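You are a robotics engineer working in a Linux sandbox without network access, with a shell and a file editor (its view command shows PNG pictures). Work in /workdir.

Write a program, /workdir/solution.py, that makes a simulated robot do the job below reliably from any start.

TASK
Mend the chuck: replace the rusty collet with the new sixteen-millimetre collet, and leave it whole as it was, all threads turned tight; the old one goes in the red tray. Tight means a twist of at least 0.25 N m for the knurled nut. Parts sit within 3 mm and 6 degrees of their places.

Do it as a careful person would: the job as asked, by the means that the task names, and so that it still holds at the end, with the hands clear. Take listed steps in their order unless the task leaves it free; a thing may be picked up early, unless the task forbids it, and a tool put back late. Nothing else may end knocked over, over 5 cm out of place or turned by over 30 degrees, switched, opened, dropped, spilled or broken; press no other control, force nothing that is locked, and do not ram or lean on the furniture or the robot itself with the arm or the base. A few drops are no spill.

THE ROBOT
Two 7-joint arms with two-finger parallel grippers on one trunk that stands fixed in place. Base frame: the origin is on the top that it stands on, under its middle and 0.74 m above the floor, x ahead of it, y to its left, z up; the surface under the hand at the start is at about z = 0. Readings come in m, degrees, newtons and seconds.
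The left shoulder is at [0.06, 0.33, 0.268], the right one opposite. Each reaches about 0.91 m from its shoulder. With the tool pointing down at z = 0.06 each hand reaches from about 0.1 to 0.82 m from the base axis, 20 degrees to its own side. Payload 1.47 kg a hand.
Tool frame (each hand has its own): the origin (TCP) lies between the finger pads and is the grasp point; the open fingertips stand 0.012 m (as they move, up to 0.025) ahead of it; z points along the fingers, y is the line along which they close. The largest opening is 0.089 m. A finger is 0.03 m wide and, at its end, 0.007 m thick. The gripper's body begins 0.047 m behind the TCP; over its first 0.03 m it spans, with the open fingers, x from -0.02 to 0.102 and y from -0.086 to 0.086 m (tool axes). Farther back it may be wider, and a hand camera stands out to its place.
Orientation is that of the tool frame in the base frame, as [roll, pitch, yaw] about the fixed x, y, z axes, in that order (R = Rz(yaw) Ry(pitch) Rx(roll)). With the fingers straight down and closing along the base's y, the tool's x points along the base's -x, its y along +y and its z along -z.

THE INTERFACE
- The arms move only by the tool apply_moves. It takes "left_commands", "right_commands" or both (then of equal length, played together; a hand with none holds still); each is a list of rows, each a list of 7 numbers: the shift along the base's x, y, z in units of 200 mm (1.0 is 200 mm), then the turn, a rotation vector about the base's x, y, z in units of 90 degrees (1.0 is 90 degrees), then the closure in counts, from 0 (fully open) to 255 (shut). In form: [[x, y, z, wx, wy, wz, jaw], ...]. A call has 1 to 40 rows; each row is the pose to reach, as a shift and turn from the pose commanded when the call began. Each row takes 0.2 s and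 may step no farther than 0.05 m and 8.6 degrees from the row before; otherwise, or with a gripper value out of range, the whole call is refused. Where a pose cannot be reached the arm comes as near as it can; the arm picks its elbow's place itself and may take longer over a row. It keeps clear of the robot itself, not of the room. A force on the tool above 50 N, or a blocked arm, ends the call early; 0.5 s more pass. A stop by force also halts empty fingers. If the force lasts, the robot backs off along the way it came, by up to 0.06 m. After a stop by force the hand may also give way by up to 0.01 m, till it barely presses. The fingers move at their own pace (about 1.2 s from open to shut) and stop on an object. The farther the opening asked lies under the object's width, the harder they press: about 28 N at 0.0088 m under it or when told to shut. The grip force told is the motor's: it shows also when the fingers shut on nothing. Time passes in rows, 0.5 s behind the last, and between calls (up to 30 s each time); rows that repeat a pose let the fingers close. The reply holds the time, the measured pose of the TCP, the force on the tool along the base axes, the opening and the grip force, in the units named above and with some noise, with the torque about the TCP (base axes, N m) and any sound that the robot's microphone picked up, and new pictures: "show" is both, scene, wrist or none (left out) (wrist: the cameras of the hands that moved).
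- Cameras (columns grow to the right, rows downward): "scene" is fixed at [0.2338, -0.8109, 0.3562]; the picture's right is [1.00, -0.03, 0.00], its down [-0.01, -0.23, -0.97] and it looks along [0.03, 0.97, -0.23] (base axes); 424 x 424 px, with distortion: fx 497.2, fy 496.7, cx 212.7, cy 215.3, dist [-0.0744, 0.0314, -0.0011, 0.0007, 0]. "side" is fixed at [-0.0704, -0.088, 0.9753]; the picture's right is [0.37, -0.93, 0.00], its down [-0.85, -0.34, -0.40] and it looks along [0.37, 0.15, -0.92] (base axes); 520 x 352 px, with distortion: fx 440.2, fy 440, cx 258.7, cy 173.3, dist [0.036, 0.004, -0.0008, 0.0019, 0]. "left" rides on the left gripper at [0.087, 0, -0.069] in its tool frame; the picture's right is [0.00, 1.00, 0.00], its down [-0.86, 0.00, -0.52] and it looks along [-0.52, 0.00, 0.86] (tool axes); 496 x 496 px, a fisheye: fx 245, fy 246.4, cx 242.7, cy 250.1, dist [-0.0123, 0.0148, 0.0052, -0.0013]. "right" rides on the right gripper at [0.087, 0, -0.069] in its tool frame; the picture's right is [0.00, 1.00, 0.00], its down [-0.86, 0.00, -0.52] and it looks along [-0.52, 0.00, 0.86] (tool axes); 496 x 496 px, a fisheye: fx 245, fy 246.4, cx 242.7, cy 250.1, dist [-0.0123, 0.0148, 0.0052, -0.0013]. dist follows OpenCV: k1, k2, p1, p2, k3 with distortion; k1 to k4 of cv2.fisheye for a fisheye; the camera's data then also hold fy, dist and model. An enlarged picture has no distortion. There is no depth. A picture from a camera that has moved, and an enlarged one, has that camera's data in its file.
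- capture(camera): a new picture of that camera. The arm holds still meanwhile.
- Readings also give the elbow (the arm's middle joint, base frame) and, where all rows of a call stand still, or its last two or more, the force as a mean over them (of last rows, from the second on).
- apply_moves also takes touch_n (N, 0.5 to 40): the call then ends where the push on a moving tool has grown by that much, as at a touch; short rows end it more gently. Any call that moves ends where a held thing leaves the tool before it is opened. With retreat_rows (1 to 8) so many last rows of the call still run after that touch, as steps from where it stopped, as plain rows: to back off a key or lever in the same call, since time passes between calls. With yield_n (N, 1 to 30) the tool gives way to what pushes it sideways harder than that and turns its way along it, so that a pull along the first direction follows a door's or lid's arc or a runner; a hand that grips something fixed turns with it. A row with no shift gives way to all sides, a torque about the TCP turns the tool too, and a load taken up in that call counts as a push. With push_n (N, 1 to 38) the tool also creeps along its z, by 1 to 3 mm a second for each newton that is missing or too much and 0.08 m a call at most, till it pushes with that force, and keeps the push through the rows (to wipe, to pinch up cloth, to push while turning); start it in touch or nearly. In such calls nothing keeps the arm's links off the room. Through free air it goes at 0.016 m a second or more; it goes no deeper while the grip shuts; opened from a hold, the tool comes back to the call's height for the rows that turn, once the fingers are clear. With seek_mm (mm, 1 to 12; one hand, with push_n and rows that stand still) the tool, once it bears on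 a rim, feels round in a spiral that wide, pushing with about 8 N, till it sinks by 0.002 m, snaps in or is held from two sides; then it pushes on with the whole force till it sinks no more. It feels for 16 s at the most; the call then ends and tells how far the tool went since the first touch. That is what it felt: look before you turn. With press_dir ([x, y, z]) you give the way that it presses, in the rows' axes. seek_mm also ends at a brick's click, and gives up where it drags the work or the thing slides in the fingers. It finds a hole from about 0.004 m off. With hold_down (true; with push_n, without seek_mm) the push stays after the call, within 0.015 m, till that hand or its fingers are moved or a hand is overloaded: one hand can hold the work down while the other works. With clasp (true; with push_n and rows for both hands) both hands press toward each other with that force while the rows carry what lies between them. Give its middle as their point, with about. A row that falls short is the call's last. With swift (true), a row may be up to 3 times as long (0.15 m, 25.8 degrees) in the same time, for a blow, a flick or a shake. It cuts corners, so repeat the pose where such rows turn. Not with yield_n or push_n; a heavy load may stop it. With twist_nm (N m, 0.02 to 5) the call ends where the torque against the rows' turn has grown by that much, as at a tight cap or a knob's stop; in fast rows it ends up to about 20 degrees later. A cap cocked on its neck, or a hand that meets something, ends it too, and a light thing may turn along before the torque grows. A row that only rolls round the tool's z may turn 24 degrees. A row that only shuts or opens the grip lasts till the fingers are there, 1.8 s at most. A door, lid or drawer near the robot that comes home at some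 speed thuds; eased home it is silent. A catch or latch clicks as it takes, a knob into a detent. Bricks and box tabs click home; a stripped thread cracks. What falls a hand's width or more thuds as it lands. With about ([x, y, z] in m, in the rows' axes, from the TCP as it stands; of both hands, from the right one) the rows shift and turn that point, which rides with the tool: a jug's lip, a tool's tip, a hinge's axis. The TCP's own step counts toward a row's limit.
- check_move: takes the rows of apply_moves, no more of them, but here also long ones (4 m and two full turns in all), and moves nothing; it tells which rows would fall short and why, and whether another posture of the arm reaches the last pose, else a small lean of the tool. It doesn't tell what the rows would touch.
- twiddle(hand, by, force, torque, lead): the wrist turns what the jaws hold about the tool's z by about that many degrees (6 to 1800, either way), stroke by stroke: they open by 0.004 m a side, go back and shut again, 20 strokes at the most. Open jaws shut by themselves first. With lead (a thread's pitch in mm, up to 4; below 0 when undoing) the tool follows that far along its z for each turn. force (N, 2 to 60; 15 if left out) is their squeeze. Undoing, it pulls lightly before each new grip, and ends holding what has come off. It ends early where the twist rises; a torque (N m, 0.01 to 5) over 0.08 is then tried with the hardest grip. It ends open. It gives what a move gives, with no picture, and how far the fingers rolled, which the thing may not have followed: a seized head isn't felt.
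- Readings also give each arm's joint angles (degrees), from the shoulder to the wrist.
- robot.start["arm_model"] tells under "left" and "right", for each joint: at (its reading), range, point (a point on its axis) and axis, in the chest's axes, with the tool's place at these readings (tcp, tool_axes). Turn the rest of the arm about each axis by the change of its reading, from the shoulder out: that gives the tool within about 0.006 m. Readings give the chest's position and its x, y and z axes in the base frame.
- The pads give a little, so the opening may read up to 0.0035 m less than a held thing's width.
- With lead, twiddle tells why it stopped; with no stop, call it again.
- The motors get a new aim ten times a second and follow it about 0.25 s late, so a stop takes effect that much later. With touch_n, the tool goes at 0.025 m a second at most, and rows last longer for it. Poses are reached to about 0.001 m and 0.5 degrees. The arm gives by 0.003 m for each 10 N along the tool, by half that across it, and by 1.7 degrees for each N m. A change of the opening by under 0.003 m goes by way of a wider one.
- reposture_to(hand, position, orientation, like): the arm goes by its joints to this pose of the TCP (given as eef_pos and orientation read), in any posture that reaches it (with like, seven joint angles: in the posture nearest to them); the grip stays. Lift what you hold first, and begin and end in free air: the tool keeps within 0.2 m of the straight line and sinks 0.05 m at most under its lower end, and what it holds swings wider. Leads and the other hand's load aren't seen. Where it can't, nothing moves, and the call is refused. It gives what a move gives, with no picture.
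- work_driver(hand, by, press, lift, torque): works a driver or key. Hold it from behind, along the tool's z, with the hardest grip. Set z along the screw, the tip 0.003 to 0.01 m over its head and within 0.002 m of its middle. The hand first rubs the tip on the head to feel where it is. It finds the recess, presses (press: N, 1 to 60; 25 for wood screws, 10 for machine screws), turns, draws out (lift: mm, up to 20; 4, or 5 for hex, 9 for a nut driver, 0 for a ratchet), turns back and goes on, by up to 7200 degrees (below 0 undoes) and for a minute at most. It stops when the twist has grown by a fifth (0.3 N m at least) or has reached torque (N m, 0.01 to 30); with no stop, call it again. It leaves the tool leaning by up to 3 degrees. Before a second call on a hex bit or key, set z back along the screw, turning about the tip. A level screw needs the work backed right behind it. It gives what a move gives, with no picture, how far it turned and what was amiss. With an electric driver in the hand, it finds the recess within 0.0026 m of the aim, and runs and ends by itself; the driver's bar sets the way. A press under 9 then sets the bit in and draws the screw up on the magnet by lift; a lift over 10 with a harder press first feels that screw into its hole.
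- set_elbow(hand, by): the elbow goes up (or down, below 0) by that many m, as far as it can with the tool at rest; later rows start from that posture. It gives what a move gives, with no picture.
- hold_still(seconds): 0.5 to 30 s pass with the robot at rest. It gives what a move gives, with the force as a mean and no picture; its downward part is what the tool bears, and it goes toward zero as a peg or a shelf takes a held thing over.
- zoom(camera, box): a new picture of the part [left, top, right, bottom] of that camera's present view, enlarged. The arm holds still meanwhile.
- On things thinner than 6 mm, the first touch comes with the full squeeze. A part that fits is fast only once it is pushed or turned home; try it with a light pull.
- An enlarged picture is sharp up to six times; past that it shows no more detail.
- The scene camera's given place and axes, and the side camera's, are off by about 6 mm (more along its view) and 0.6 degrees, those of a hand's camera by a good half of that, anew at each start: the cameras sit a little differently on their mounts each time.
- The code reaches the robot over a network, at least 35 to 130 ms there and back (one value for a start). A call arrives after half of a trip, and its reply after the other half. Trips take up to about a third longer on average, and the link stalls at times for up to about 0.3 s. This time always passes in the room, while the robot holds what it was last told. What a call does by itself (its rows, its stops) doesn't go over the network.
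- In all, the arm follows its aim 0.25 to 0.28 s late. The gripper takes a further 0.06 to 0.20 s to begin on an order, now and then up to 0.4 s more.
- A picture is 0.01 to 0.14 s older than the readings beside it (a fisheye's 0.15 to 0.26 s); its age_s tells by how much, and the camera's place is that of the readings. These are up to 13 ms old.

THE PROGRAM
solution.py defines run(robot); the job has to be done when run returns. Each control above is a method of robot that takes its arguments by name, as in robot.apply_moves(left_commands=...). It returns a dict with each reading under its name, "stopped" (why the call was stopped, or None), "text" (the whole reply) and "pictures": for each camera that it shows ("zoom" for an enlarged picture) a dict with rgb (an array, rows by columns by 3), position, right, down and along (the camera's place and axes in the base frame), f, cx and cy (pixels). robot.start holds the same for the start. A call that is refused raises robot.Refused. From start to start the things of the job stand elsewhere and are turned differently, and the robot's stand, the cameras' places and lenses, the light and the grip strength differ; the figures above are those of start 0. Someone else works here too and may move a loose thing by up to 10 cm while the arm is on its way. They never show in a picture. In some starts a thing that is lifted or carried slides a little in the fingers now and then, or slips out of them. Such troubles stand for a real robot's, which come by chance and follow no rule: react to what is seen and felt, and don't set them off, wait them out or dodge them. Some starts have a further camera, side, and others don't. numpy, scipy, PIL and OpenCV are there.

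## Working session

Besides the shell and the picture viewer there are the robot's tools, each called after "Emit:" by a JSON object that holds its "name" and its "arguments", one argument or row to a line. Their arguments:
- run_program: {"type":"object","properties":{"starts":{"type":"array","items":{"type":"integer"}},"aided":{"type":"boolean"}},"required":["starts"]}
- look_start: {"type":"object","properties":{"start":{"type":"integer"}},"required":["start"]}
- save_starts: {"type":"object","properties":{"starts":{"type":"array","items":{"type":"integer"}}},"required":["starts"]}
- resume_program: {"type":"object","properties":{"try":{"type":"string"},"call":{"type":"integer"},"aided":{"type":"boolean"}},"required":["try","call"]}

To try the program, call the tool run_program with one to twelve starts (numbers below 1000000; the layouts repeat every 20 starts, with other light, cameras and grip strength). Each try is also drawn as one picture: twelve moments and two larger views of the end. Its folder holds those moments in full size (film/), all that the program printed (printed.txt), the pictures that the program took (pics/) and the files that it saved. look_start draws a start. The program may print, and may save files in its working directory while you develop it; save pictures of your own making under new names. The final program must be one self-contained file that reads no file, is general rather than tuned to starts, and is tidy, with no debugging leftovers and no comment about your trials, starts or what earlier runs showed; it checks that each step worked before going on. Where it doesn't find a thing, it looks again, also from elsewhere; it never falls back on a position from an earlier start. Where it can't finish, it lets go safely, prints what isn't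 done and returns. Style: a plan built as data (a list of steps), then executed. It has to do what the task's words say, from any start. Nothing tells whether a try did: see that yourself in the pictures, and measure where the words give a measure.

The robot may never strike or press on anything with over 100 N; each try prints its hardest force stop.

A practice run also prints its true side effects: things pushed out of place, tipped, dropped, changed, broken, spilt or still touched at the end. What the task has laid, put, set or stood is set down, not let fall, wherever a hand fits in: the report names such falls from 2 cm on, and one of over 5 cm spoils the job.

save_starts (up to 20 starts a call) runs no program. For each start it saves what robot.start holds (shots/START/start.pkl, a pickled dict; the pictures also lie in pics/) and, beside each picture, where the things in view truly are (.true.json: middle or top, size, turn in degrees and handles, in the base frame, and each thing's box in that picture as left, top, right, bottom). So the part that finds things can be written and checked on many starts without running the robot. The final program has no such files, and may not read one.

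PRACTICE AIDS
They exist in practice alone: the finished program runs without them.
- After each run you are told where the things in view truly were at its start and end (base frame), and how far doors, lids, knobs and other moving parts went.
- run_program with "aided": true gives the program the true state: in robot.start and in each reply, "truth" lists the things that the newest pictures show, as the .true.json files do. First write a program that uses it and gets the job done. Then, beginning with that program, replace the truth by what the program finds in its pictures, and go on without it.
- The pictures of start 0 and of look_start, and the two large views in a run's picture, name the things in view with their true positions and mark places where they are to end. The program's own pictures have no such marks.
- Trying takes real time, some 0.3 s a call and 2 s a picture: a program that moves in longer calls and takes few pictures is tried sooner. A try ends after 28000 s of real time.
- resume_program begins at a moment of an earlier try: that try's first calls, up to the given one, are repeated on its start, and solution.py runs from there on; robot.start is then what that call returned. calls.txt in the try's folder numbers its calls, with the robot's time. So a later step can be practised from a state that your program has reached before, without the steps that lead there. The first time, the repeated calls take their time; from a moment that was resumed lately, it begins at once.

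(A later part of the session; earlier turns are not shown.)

View /tmp/m168.png

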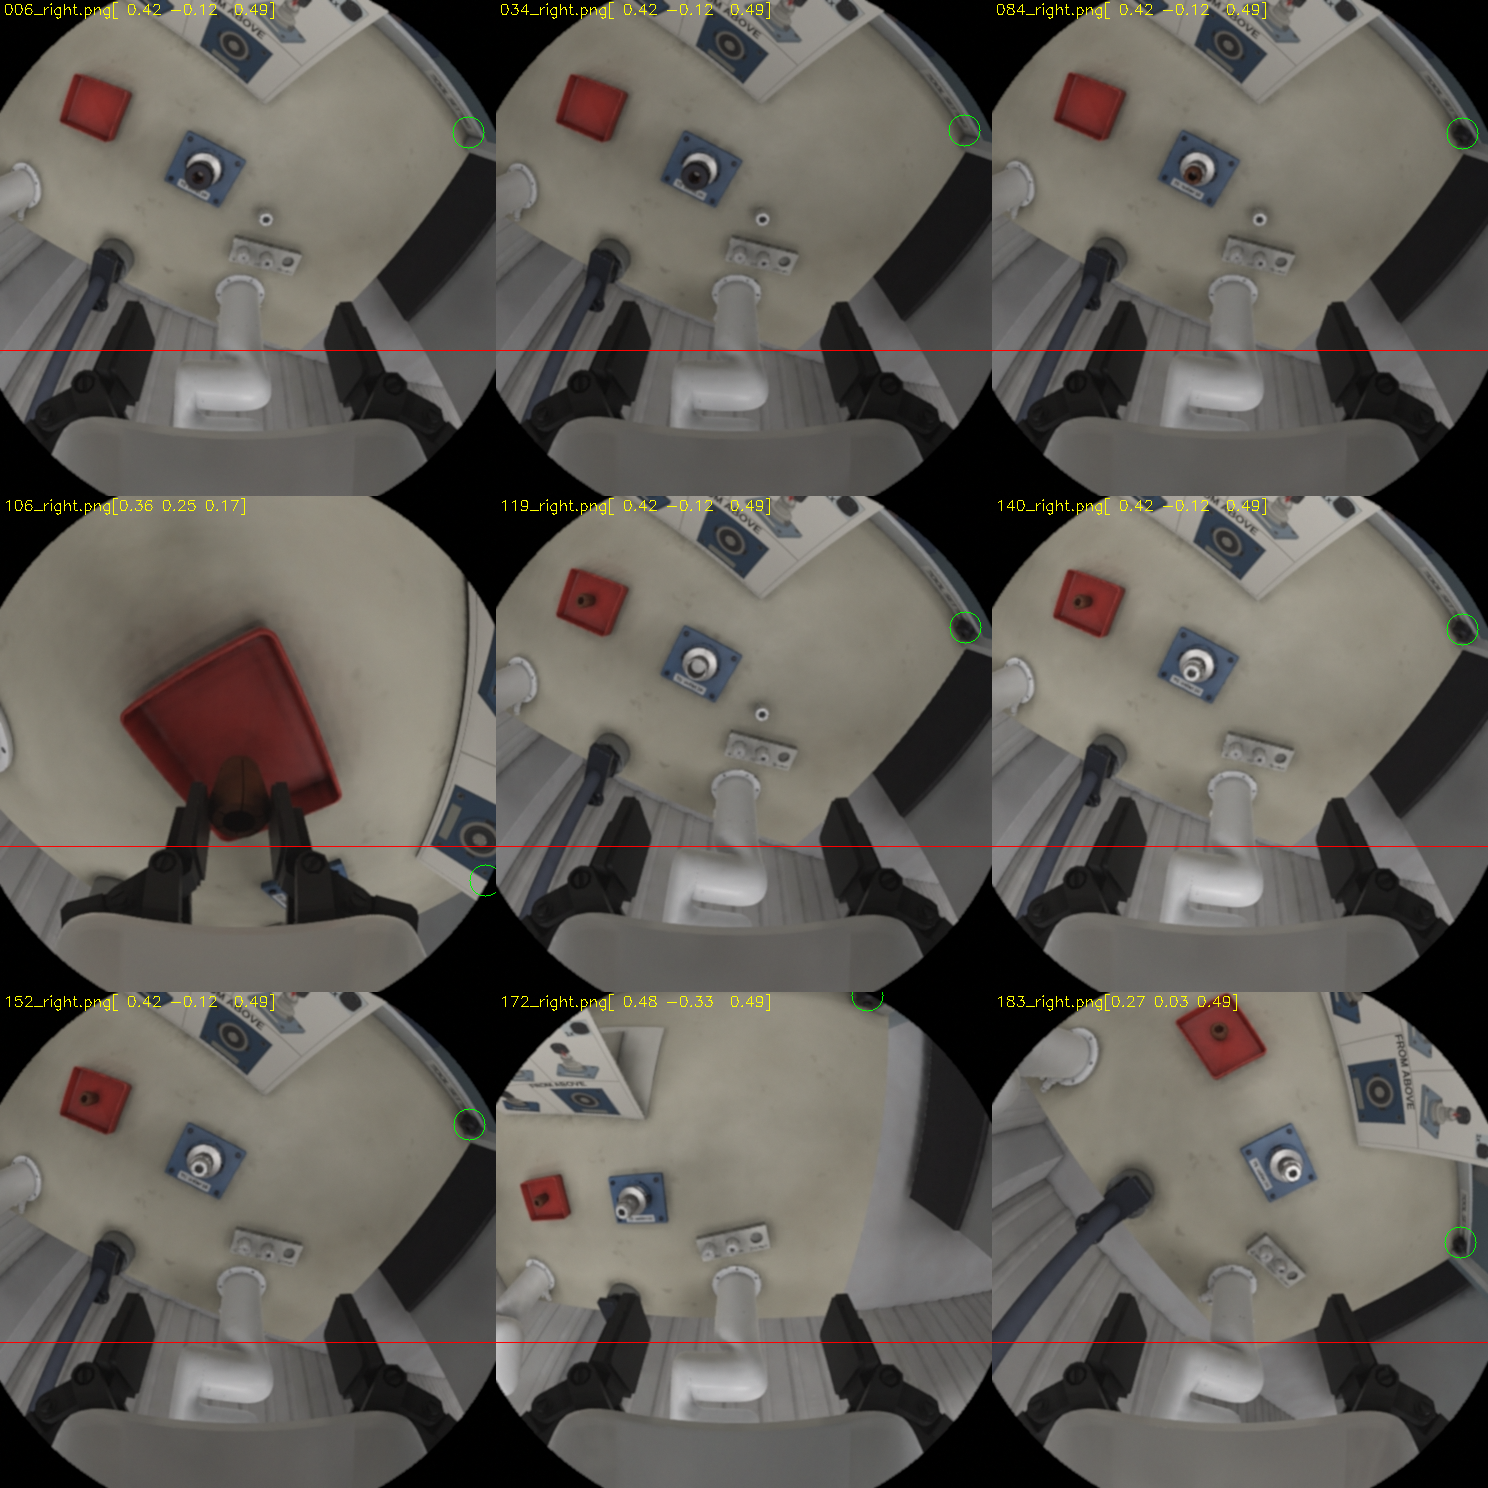

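Emit:
{"name": "run_program", "arguments": {
  "starts": [182,183,184,185,186,187,188,189,190,191]
}}

```text
start 182: the program ran to its end; ended at 312 s after 185 calls; force stops 0; side effects: none; picture: runs/074_start182/film.png
truly, at the start (base frame, m): sixteen-millimetre collet middle [0.372, -0.211, 0.021], turned -146.0 degrees; knurled nut middle [0.305, -0.11, 0.083], turned -90.0 degrees; rusty collet middle [0.305, -0.11, 0.072], turned -90.0 degrees; red tray top [0.305, 0.182, 0.004], turned -105.0 degrees; four-millimetre collet middle [0.271, -0.266, 0.029], turned -103.0 degrees; ten-millimetre collet middle [0.259, -0.319, 0.029], turned -86.0 degrees; scrap tray middle [0.305, 0.182, 0.016], turned -105.0 degrees; collet block middle [0.255, -0.318, 0.01], turned -103.0 degrees; collet leaflet middle [0.604, -0.133, 0.133], turned -104.0 degrees
truly, at the end (base frame, m): sixteen-millimetre collet middle [0.305, -0.11, 0.072], turned -124.0 degrees; knurled nut middle [0.305, -0.11, 0.082], turned 26.0 degrees; rusty collet middle [0.305, 0.183, 0.025], turned -69.0 degrees; red tray top [0.305, 0.182, 0.004], turned -105.0 degrees; four-millimetre collet middle [0.271, -0.266, 0.029], turned -103.0 degrees; collet leaflet middle [0.604, -0.133, 0.133], turned -104.0 degrees; ten-millimetre collet middle [0.259, -0.319, 0.029], turned -86.0 degrees; scrap tray middle [0.305, 0.182, 0.016], turned -105.0 degrees; collet block middle [0.255, -0.318, 0.01], turned -103.0 degrees
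The nut is turned tight with 0.67 N m.
The chuck is mended.

start 183: the program ran to its end; ended at 324 s after 188 calls; force stops 0; side effects: none; picture: runs/074_start183/film.png
truly, at the start (base frame, m): sixteen-millimetre collet middle [0.37, -0.264, 0.021], turned 97.0 degrees; knurled nut middle [0.305, -0.11, 0.083], turned -90.0 degrees; rusty collet middle [0.305, -0.11, 0.072], turned -90.0 degrees; red tray top [0.291, 0.152, 0.004], turned -113.0 degrees; ten-millimetre collet middle [0.206, -0.293, 0.029], turned -55.0 degrees; four-millimetre collet middle [0.189, -0.242, 0.029], turned -72.0 degrees; collet leaflet middle [0.583, 0.03, 0.133], turned -79.0 degrees; collet block middle [0.202, -0.294, 0.01], turned -72.0 degrees; scrap tray middle [0.291, 0.152, 0.016], turned -113.0 degrees
truly, at the end (base frame, m): sixteen-millimetre collet middle [0.306, -0.11, 0.072], turned 127.0 degrees; knurled nut middle [0.305, -0.11, 0.082], turned 24.0 degrees; rusty collet middle [0.294, 0.158, 0.025], turned -69.0 degrees; red tray top [0.291, 0.152, 0.004], turned -113.0 degrees; four-millimetre collet middle [0.189, -0.242, 0.029], turned -72.0 degrees; ten-millimetre collet middle [0.206, -0.293, 0.029], turned -55.0 degrees; scrap tray middle [0.291, 0.152, 0.016], turned -113.0 degrees; collet leaflet middle [0.583, 0.03, 0.133], turned -79.0 degrees
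The nut is turned tight with 0.59 N m.
The chuck is mended.

start 184: the program ran to its end; ended at 316 s after 184 calls; force stops 0; side effects: none; picture: runs/074_start184/film.png
truly, at the start (base frame, m): sixteen-millimetre collet middle [0.197, -0.4, 0.021], turned 55.0 degrees; knurled nut middle [0.305, -0.11, 0.083], turned -90.0 degrees; rusty collet middle [0.305, -0.11, 0.072], turned -90.0 degrees; red tray top [0.198, 0.15, 0.004], turned -104.0 degrees; collet leaflet middle [0.566, -0.047, 0.133], turned -91.0 degrees; four-millimetre collet middle [0.417, -0.218, 0.029], turned -90.0 degrees; ten-millimetre collet middle [0.417, -0.272, 0.029], turned -73.0 degrees; collet block middle [0.413, -0.272, 0.01], turned -90.0 degrees; scrap tray middle [0.198, 0.15, 0.016], turned -104.0 degrees
truly, at the end (base frame, m): sixteen-millimetre collet middle [0.305, -0.111, 0.072], turned 120.0 degrees; knurled nut middle [0.305, -0.11, 0.082], turned 28.0 degrees; rusty collet middle [0.195, 0.15, 0.025], turned -59.0 degrees; red tray top [0.198, 0.15, 0.004], turned -104.0 degrees; four-millimetre collet middle [0.417, -0.218, 0.029], turned -90.0 degrees; ten-millimetre collet middle [0.417, -0.272, 0.029], turned -73.0 degrees; collet block middle [0.413, -0.272, 0.01], turned -90.0 degrees; collet leaflet middle [0.566, -0.047, 0.133], turned -91.0 degrees
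The nut is turned tight with 0.44 N m.
The chuck is mended.

start 185: the program ran to its end; ended at 375 s after 213 calls; force stops 0; side effects: none; picture: runs/074_start185/film.png
truly, at the start (base frame, m): sixteen-millimetre collet middle [0.372, -0.219, 0.021], turned -20.0 degrees; knurled nut middle [0.305, -0.11, 0.083], turned -90.0 degrees; rusty collet middle [0.305, -0.11, 0.072], turned -90.0 degrees; red tray top [0.324, 0.296, 0.004], turned -84.0 degrees; collet leaflet middle [0.596, -0.022, 0.133], turned -84.0 degrees; ten-millimetre collet middle [0.197, -0.257, 0.029], turned -63.0 degrees; four-millimetre collet middle [0.188, -0.204, 0.029], turned -80.0 degrees; scrap tray middle [0.324, 0.296, 0.016], turned -84.0 degrees; collet block middle [0.193, -0.258, 0.01], turned -80.0 degrees
truly, at the end (base frame, m): sixteen-millimetre collet middle [0.305, -0.11, 0.072], turned -1.0 degrees; knurled nut middle [0.305, -0.11, 0.082], turned -53.0 degrees; rusty collet middle [0.33, 0.284, 0.025], turned -30.0 degrees; red tray top [0.324, 0.296, 0.004], turned -84.0 degrees; scrap tray middle [0.324, 0.296, 0.016], turned -84.0 degrees; ten-millimetre collet middle [0.197, -0.257, 0.029], turned -63.0 degrees; four-millimetre collet middle [0.188, -0.204, 0.029], turned -80.0 degrees; collet leaflet middle [0.596, -0.022, 0.133], turned -84.0 degrees; collet block middle [0.193, -0.258, 0.01], turned -80.0 degrees
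Could not put the nut on its thread: the nut is no longer where it was.
Could not put the nut on its thread: the right arm was stopped: stopped in row 13 (right hand): the held thing left the tool; the commanded pose is now the measured one.
The nut is turned tight with 0.51 N m.
The chuck is mended.

start 186: the program ran to its end; ended at 304 s after 173 calls; force stops 0; side effects: none; picture: runs/074_start186/film.png
truly, at the start (base frame, m): sixteen-millimetre collet middle [0.161, -0.137, 0.021], turned -47.0 degrees; knurled nut middle [0.305, -0.11, 0.083], turned -90.0 degrees; rusty collet middle [0.305, -0.11, 0.072], turned -90.0 degrees; red tray top [0.199, 0.216, 0.004], turned -64.0 degrees; four-millimetre collet middle [0.366, -0.27, 0.029], turned -60.0 degrees; ten-millimetre collet middle [0.393, -0.317, 0.029], turned -43.0 degrees; collet block middle [0.389, -0.319, 0.01], turned -60.0 degrees; collet leaflet middle [0.534, 0.082, 0.133], turned -75.0 degrees; scrap tray middle [0.199, 0.216, 0.016], turned -64.0 degrees
truly, at the end (base frame, m): sixteen-millimetre collet middle [0.304, -0.11, 0.072], turned -65.0 degrees; knurled nut middle [0.305, -0.11, 0.082], turned 15.0 degrees; rusty collet middle [0.196, 0.22, 0.025], turned -132.0 degrees; red tray top [0.199, 0.216, 0.004], turned -64.0 degrees; four-millimetre collet middle [0.366, -0.27, 0.029], turned -60.0 degrees; collet leaflet middle [0.534, 0.082, 0.133], turned -75.0 degrees; ten-millimetre collet middle [0.393, -0.317, 0.029], turned -43.0 degrees; collet block middle [0.389, -0.319, 0.01], turned -60.0 degrees; scrap tray middle [0.199, 0.216, 0.016], turned -64.0 degrees
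The nut is turned tight with 0.65 N m.
The chuck is mended.

start 187: the program ran to its end; ended at 375 s after 219 calls; force stops 0; side effects: none; picture: runs/074_start187/film.png
truly, at the start (base frame, m): sixteen-millimetre collet middle [0.26, -0.06, 0.021], turned 82.0 degrees; knurled nut middle [0.255, -0.16, 0.083], turned -90.0 degrees; rusty collet middle [0.255, -0.16, 0.072], turned -90.0 degrees; red tray top [0.221, 0.242, 0.004], turned -54.0 degrees; collet leaflet middle [0.518, -0.013, 0.133], turned -95.0 degrees; four-millimetre collet middle [0.294, -0.299, 0.029], turned -103.0 degrees; ten-millimetre collet middle [0.282, -0.352, 0.029], turned -86.0 degrees; collet block middle [0.279, -0.351, 0.01], turned -103.0 degrees; scrap tray middle [0.221, 0.242, 0.016], turned -54.0 degrees
truly, at the end (base frame, m): sixteen-millimetre collet middle [0.255, -0.16, 0.072], turned 46.0 degrees; knurled nut middle [0.255, -0.16, 0.082], turned 46.0 degrees; rusty collet middle [0.224, 0.244, 0.025], turned -136.0 degrees; red tray top [0.221, 0.242, 0.004], turned -54.0 degrees; four-millimetre collet middle [0.294, -0.299, 0.029], turned -103.0 degrees; collet leaflet middle [0.518, -0.013, 0.133], turned -95.0 degrees; ten-millimetre collet middle [0.282, -0.352, 0.029], turned -86.0 degrees; scrap tray middle [0.221, 0.242, 0.016], turned -54.0 degrees; collet block middle [0.279, -0.351, 0.01], turned -103.0 degrees
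Could not put the nut on its thread: the nut is no longer where it was.
Could not put the nut on its thread: the left arm was stopped: stopped in row 8 (left hand): the held thing left the tool; the commanded pose is now the measured one.
The nut is turned tight with 0.72 N m.
The chuck is mended.

start 188: the program ran to its end; ended at 332 s after 186 calls; force stops 0; side effects: none; picture: runs/074_start188/film.png
truly, at the start (base frame, m): sixteen-millimetre collet middle [0.049, -0.209, 0.021], turned 44.0 degrees; knurled nut middle [0.209, 0.06, 0.083], turned -135.0 degrees; rusty collet middle [0.209, 0.06, 0.072], turned -135.0 degrees; red tray top [0.378, 0.389, 0.004], turned -130.0 degrees; collet leaflet middle [0.522, 0.037, 0.133], turned -125.0 degrees; scrap tray middle [0.378, 0.389, 0.016], turned -130.0 degrees; four-millimetre collet middle [0.192, -0.065, 0.029], turned -110.0 degrees; ten-millimetre collet middle [0.173, -0.116, 0.029], turned -93.0 degrees; collet block middle [0.169, -0.114, 0.01], turned -110.0 degrees
truly, at the end (base frame, m): sixteen-millimetre collet middle [0.208, 0.06, 0.072], turned 31.0 degrees; knurled nut middle [0.209, 0.06, 0.082], turned -20.0 degrees; rusty collet middle [0.381, 0.389, 0.025], turned -64.0 degrees; red tray top [0.379, 0.389, 0.004], turned -130.0 degrees; four-millimetre collet middle [0.192, -0.065, 0.029], turned -110.0 degrees; ten-millimetre collet middle [0.173, -0.116, 0.029], turned -93.0 degrees; collet block middle [0.169, -0.114, 0.01], turned -110.0 degrees; scrap tray middle [0.379, 0.389, 0.016], turned -130.0 degrees; collet leaflet middle [0.522, 0.037, 0.133], turned -125.0 degrees
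The nut is turned tight with 0.48 N m.
The chuck is mended.

start 189: the program ran to its end; ended at 374 s after 214 calls; force stops 0; side effects: none; picture: runs/074_start189/film.png
truly, at the start (base frame, m): sixteen-millimetre collet middle [0.242, -0.295, 0.021], turned -84.0 degrees; knurled nut middle [0.255, -0.01, 0.083], turned -90.0 degrees; rusty collet middle [0.255, -0.01, 0.072], turned -90.0 degrees; red tray top [0.356, 0.336, 0.004], turned -58.0 degrees; four-millimetre collet middle [0.371, -0.139, 0.029], turned -116.0 degrees; ten-millimetre collet middle [0.347, -0.187, 0.029], turned -99.0 degrees; collet leaflet middle [0.555, -0.034, 0.133], turned -85.0 degrees; collet block middle [0.344, -0.186, 0.01], turned -116.0 degrees; scrap tray middle [0.356, 0.336, 0.016], turned -58.0 degrees
truly, at the end (base frame, m): sixteen-millimetre collet middle [0.255, -0.01, 0.072], turned -37.0 degrees; knurled nut middle [0.255, -0.01, 0.082], turned -109.0 degrees; rusty collet middle [0.328, 0.103, 0.015], turned -19.0 degrees; red tray top [0.383, -0.063, 0.031], turned -54.0 degrees; ten-millimetre collet middle [0.347, -0.187, 0.029], turned -99.0 degrees; four-millimetre collet middle [0.371, -0.139, 0.029], turned -116.0 degrees; collet block middle [0.344, -0.186, 0.01], turned -116.0 degrees; scrap tray middle [0.388, -0.06, 0.041], turned -54.0 degrees; collet leaflet middle [0.555, -0.034, 0.133], turned -85.0 degrees
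Could not unscrew the nut and set it aside: the right arm was stopped: stopped in row 16 (right hand): the held thing left the tool; the commanded pose is now the measured one.
Could not seat the new collet in the chuck: the new collet does not come along: stopped in row 3 (right hand): the held thing left the tool; the commanded pose is now the measured one.
Could not put the nut on its thread: the left arm was stopped: stopped in row 9 (left hand): the held thing left the tool; the commanded pose is now the measured one.
The nut is turned tight with 0.53 N m.
The chuck is mended.

start 190: the program ran to its end; ended at 360 s after 200 calls; force stops 0; side effects: none; picture: runs/074_start190/film.png
truly, at the start (base frame, m): sixteen-millimetre collet middle [0.39, -0.062, 0.021], turned -61.0 degrees; knurled nut middle [0.305, -0.01, 0.083], turned -90.0 degrees; rusty collet middle [0.305, -0.01, 0.072], turned -90.0 degrees; red tray top [0.226, 0.406, 0.004], turned -125.0 degrees; collet leaflet middle [0.547, 0.087, 0.133], turned -89.0 degrees; four-millimetre collet middle [0.332, -0.136, 0.029], turned -104.0 degrees; ten-millimetre collet middle [0.319, -0.189, 0.029], turned -87.0 degrees; collet block middle [0.315, -0.188, 0.01], turned -104.0 degrees; scrap tray middle [0.226, 0.406, 0.016], turned -125.0 degrees
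truly, at the end (base frame, m): sixteen-millimetre collet middle [0.305, -0.01, 0.072], turned 65.0 degrees; knurled nut middle [0.305, -0.01, 0.082], turned 47.0 degrees; rusty collet middle [0.226, 0.411, 0.025], turned -14.0 degrees; red tray top [0.226, 0.406, 0.004], turned -125.0 degrees; collet leaflet middle [0.547, 0.087, 0.133], turned -89.0 degrees; ten-millimetre collet middle [0.319, -0.189, 0.029], turned -87.0 degrees; four-millimetre collet middle [0.332, -0.136, 0.029], turned -104.0 degrees; collet block middle [0.315, -0.188, 0.01], turned -104.0 degrees
Could not unscrew the nut and set it aside: the right arm was stopped: stopped in row 20 (right hand): the held thing left the tool; the commanded pose is now the measured one.
Could not seat the new collet in the chuck: the left arm was stopped: stopped in row 13 (left hand): the held thing left the tool; the commanded pose is now the measured one.
The nut is turned tight with 0.35 N m.
The chuck is mended.

start 191: the program ran to its end; ended at 375 s after 229 calls; force stops 0; side effects: none; picture: runs/074_start191/film.png
truly, at the start (base frame, m): sixteen-millimetre collet middle [0.173, -0.483, 0.021], turned -90.0 degrees; knurled nut middle [0.205, -0.16, 0.083], turned -90.0 degrees; rusty collet middle [0.205, -0.16, 0.072], turned -90.0 degrees; red tray top [0.175, 0.23, 0.004], turned -93.0 degrees; collet leaflet middle [0.471, -0.189, 0.133], turned -85.0 degrees; four-millimetre collet middle [0.301, -0.29, 0.029], turned -106.0 degrees
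truly, at the end (base frame, m): sixteen-millimetre collet middle [0.204, -0.16, 0.072], turned 3.0 degrees; knurled nut middle [0.205, -0.16, 0.082], turned 68.0 degrees; rusty collet middle [0.169, 0.234, 0.025], turned -72.0 degrees; red tray top [0.175, 0.23, 0.004], turned -93.0 degrees; collet leaflet middle [0.471, -0.189, 0.133], turned -85.0 degrees; four-millimetre collet middle [0.301, -0.29, 0.029], turned -106.0 degrees; ten-millimetre collet middle [0.286, -0.342, 0.029], turned -89.0 degrees
Could not seat the new collet in the chuck: the new collet is no longer where it was.
The nut is turned tight with 0.40 N m.
The chuck is mended.
```

```bash
cd /workdir; ls runs | tail -25; ls runs/074_start189; cat runs/074_start189/printed.txt; wc -l runs/074_start189/calls.txt; ls runs/074_start189/film; ls runs/074_start189/pics | wc -l
```

```text
069_start167
069_start168
070_start168
071_start167
072_start168
073_start172
073_start173
073_start174
073_start175
073_start176
073_start177
073_start178
073_start179
073_start180
073_start181
074_start182
074_start183
074_start184
074_start185
074_start186
074_start187
074_start188
074_start189
074_start190
074_start191
calls.txt
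film
film.png
pics
printed.txt
solution.py
Could not unscrew the nut and set it aside: the right arm was stopped: stopped in row 16 (right hand): the held thing left the tool; the commanded pose is now the measured one.
Could not seat the new collet in the chuck: the new collet does not come along: stopped in row 3 (right hand): the held thing left the tool; the commanded pose is now the measured one.
Could not put the nut on its thread: the left arm was stopped: stopped in row 9 (left hand): the held thing left the tool; the commanded pose is now the measured one.
The nut is turned tight with 0.53 N m.
The chuck is mended.
214 runs/074_start189/calls.txt
00_0s.png
01_20s.png
02_47s.png
03_68s.png
04_90s.png
05_108s.png
06_140s.png
07_169s.png
08_217s.png
09_261s.png
10_324s.png
11_374s.png
88
```

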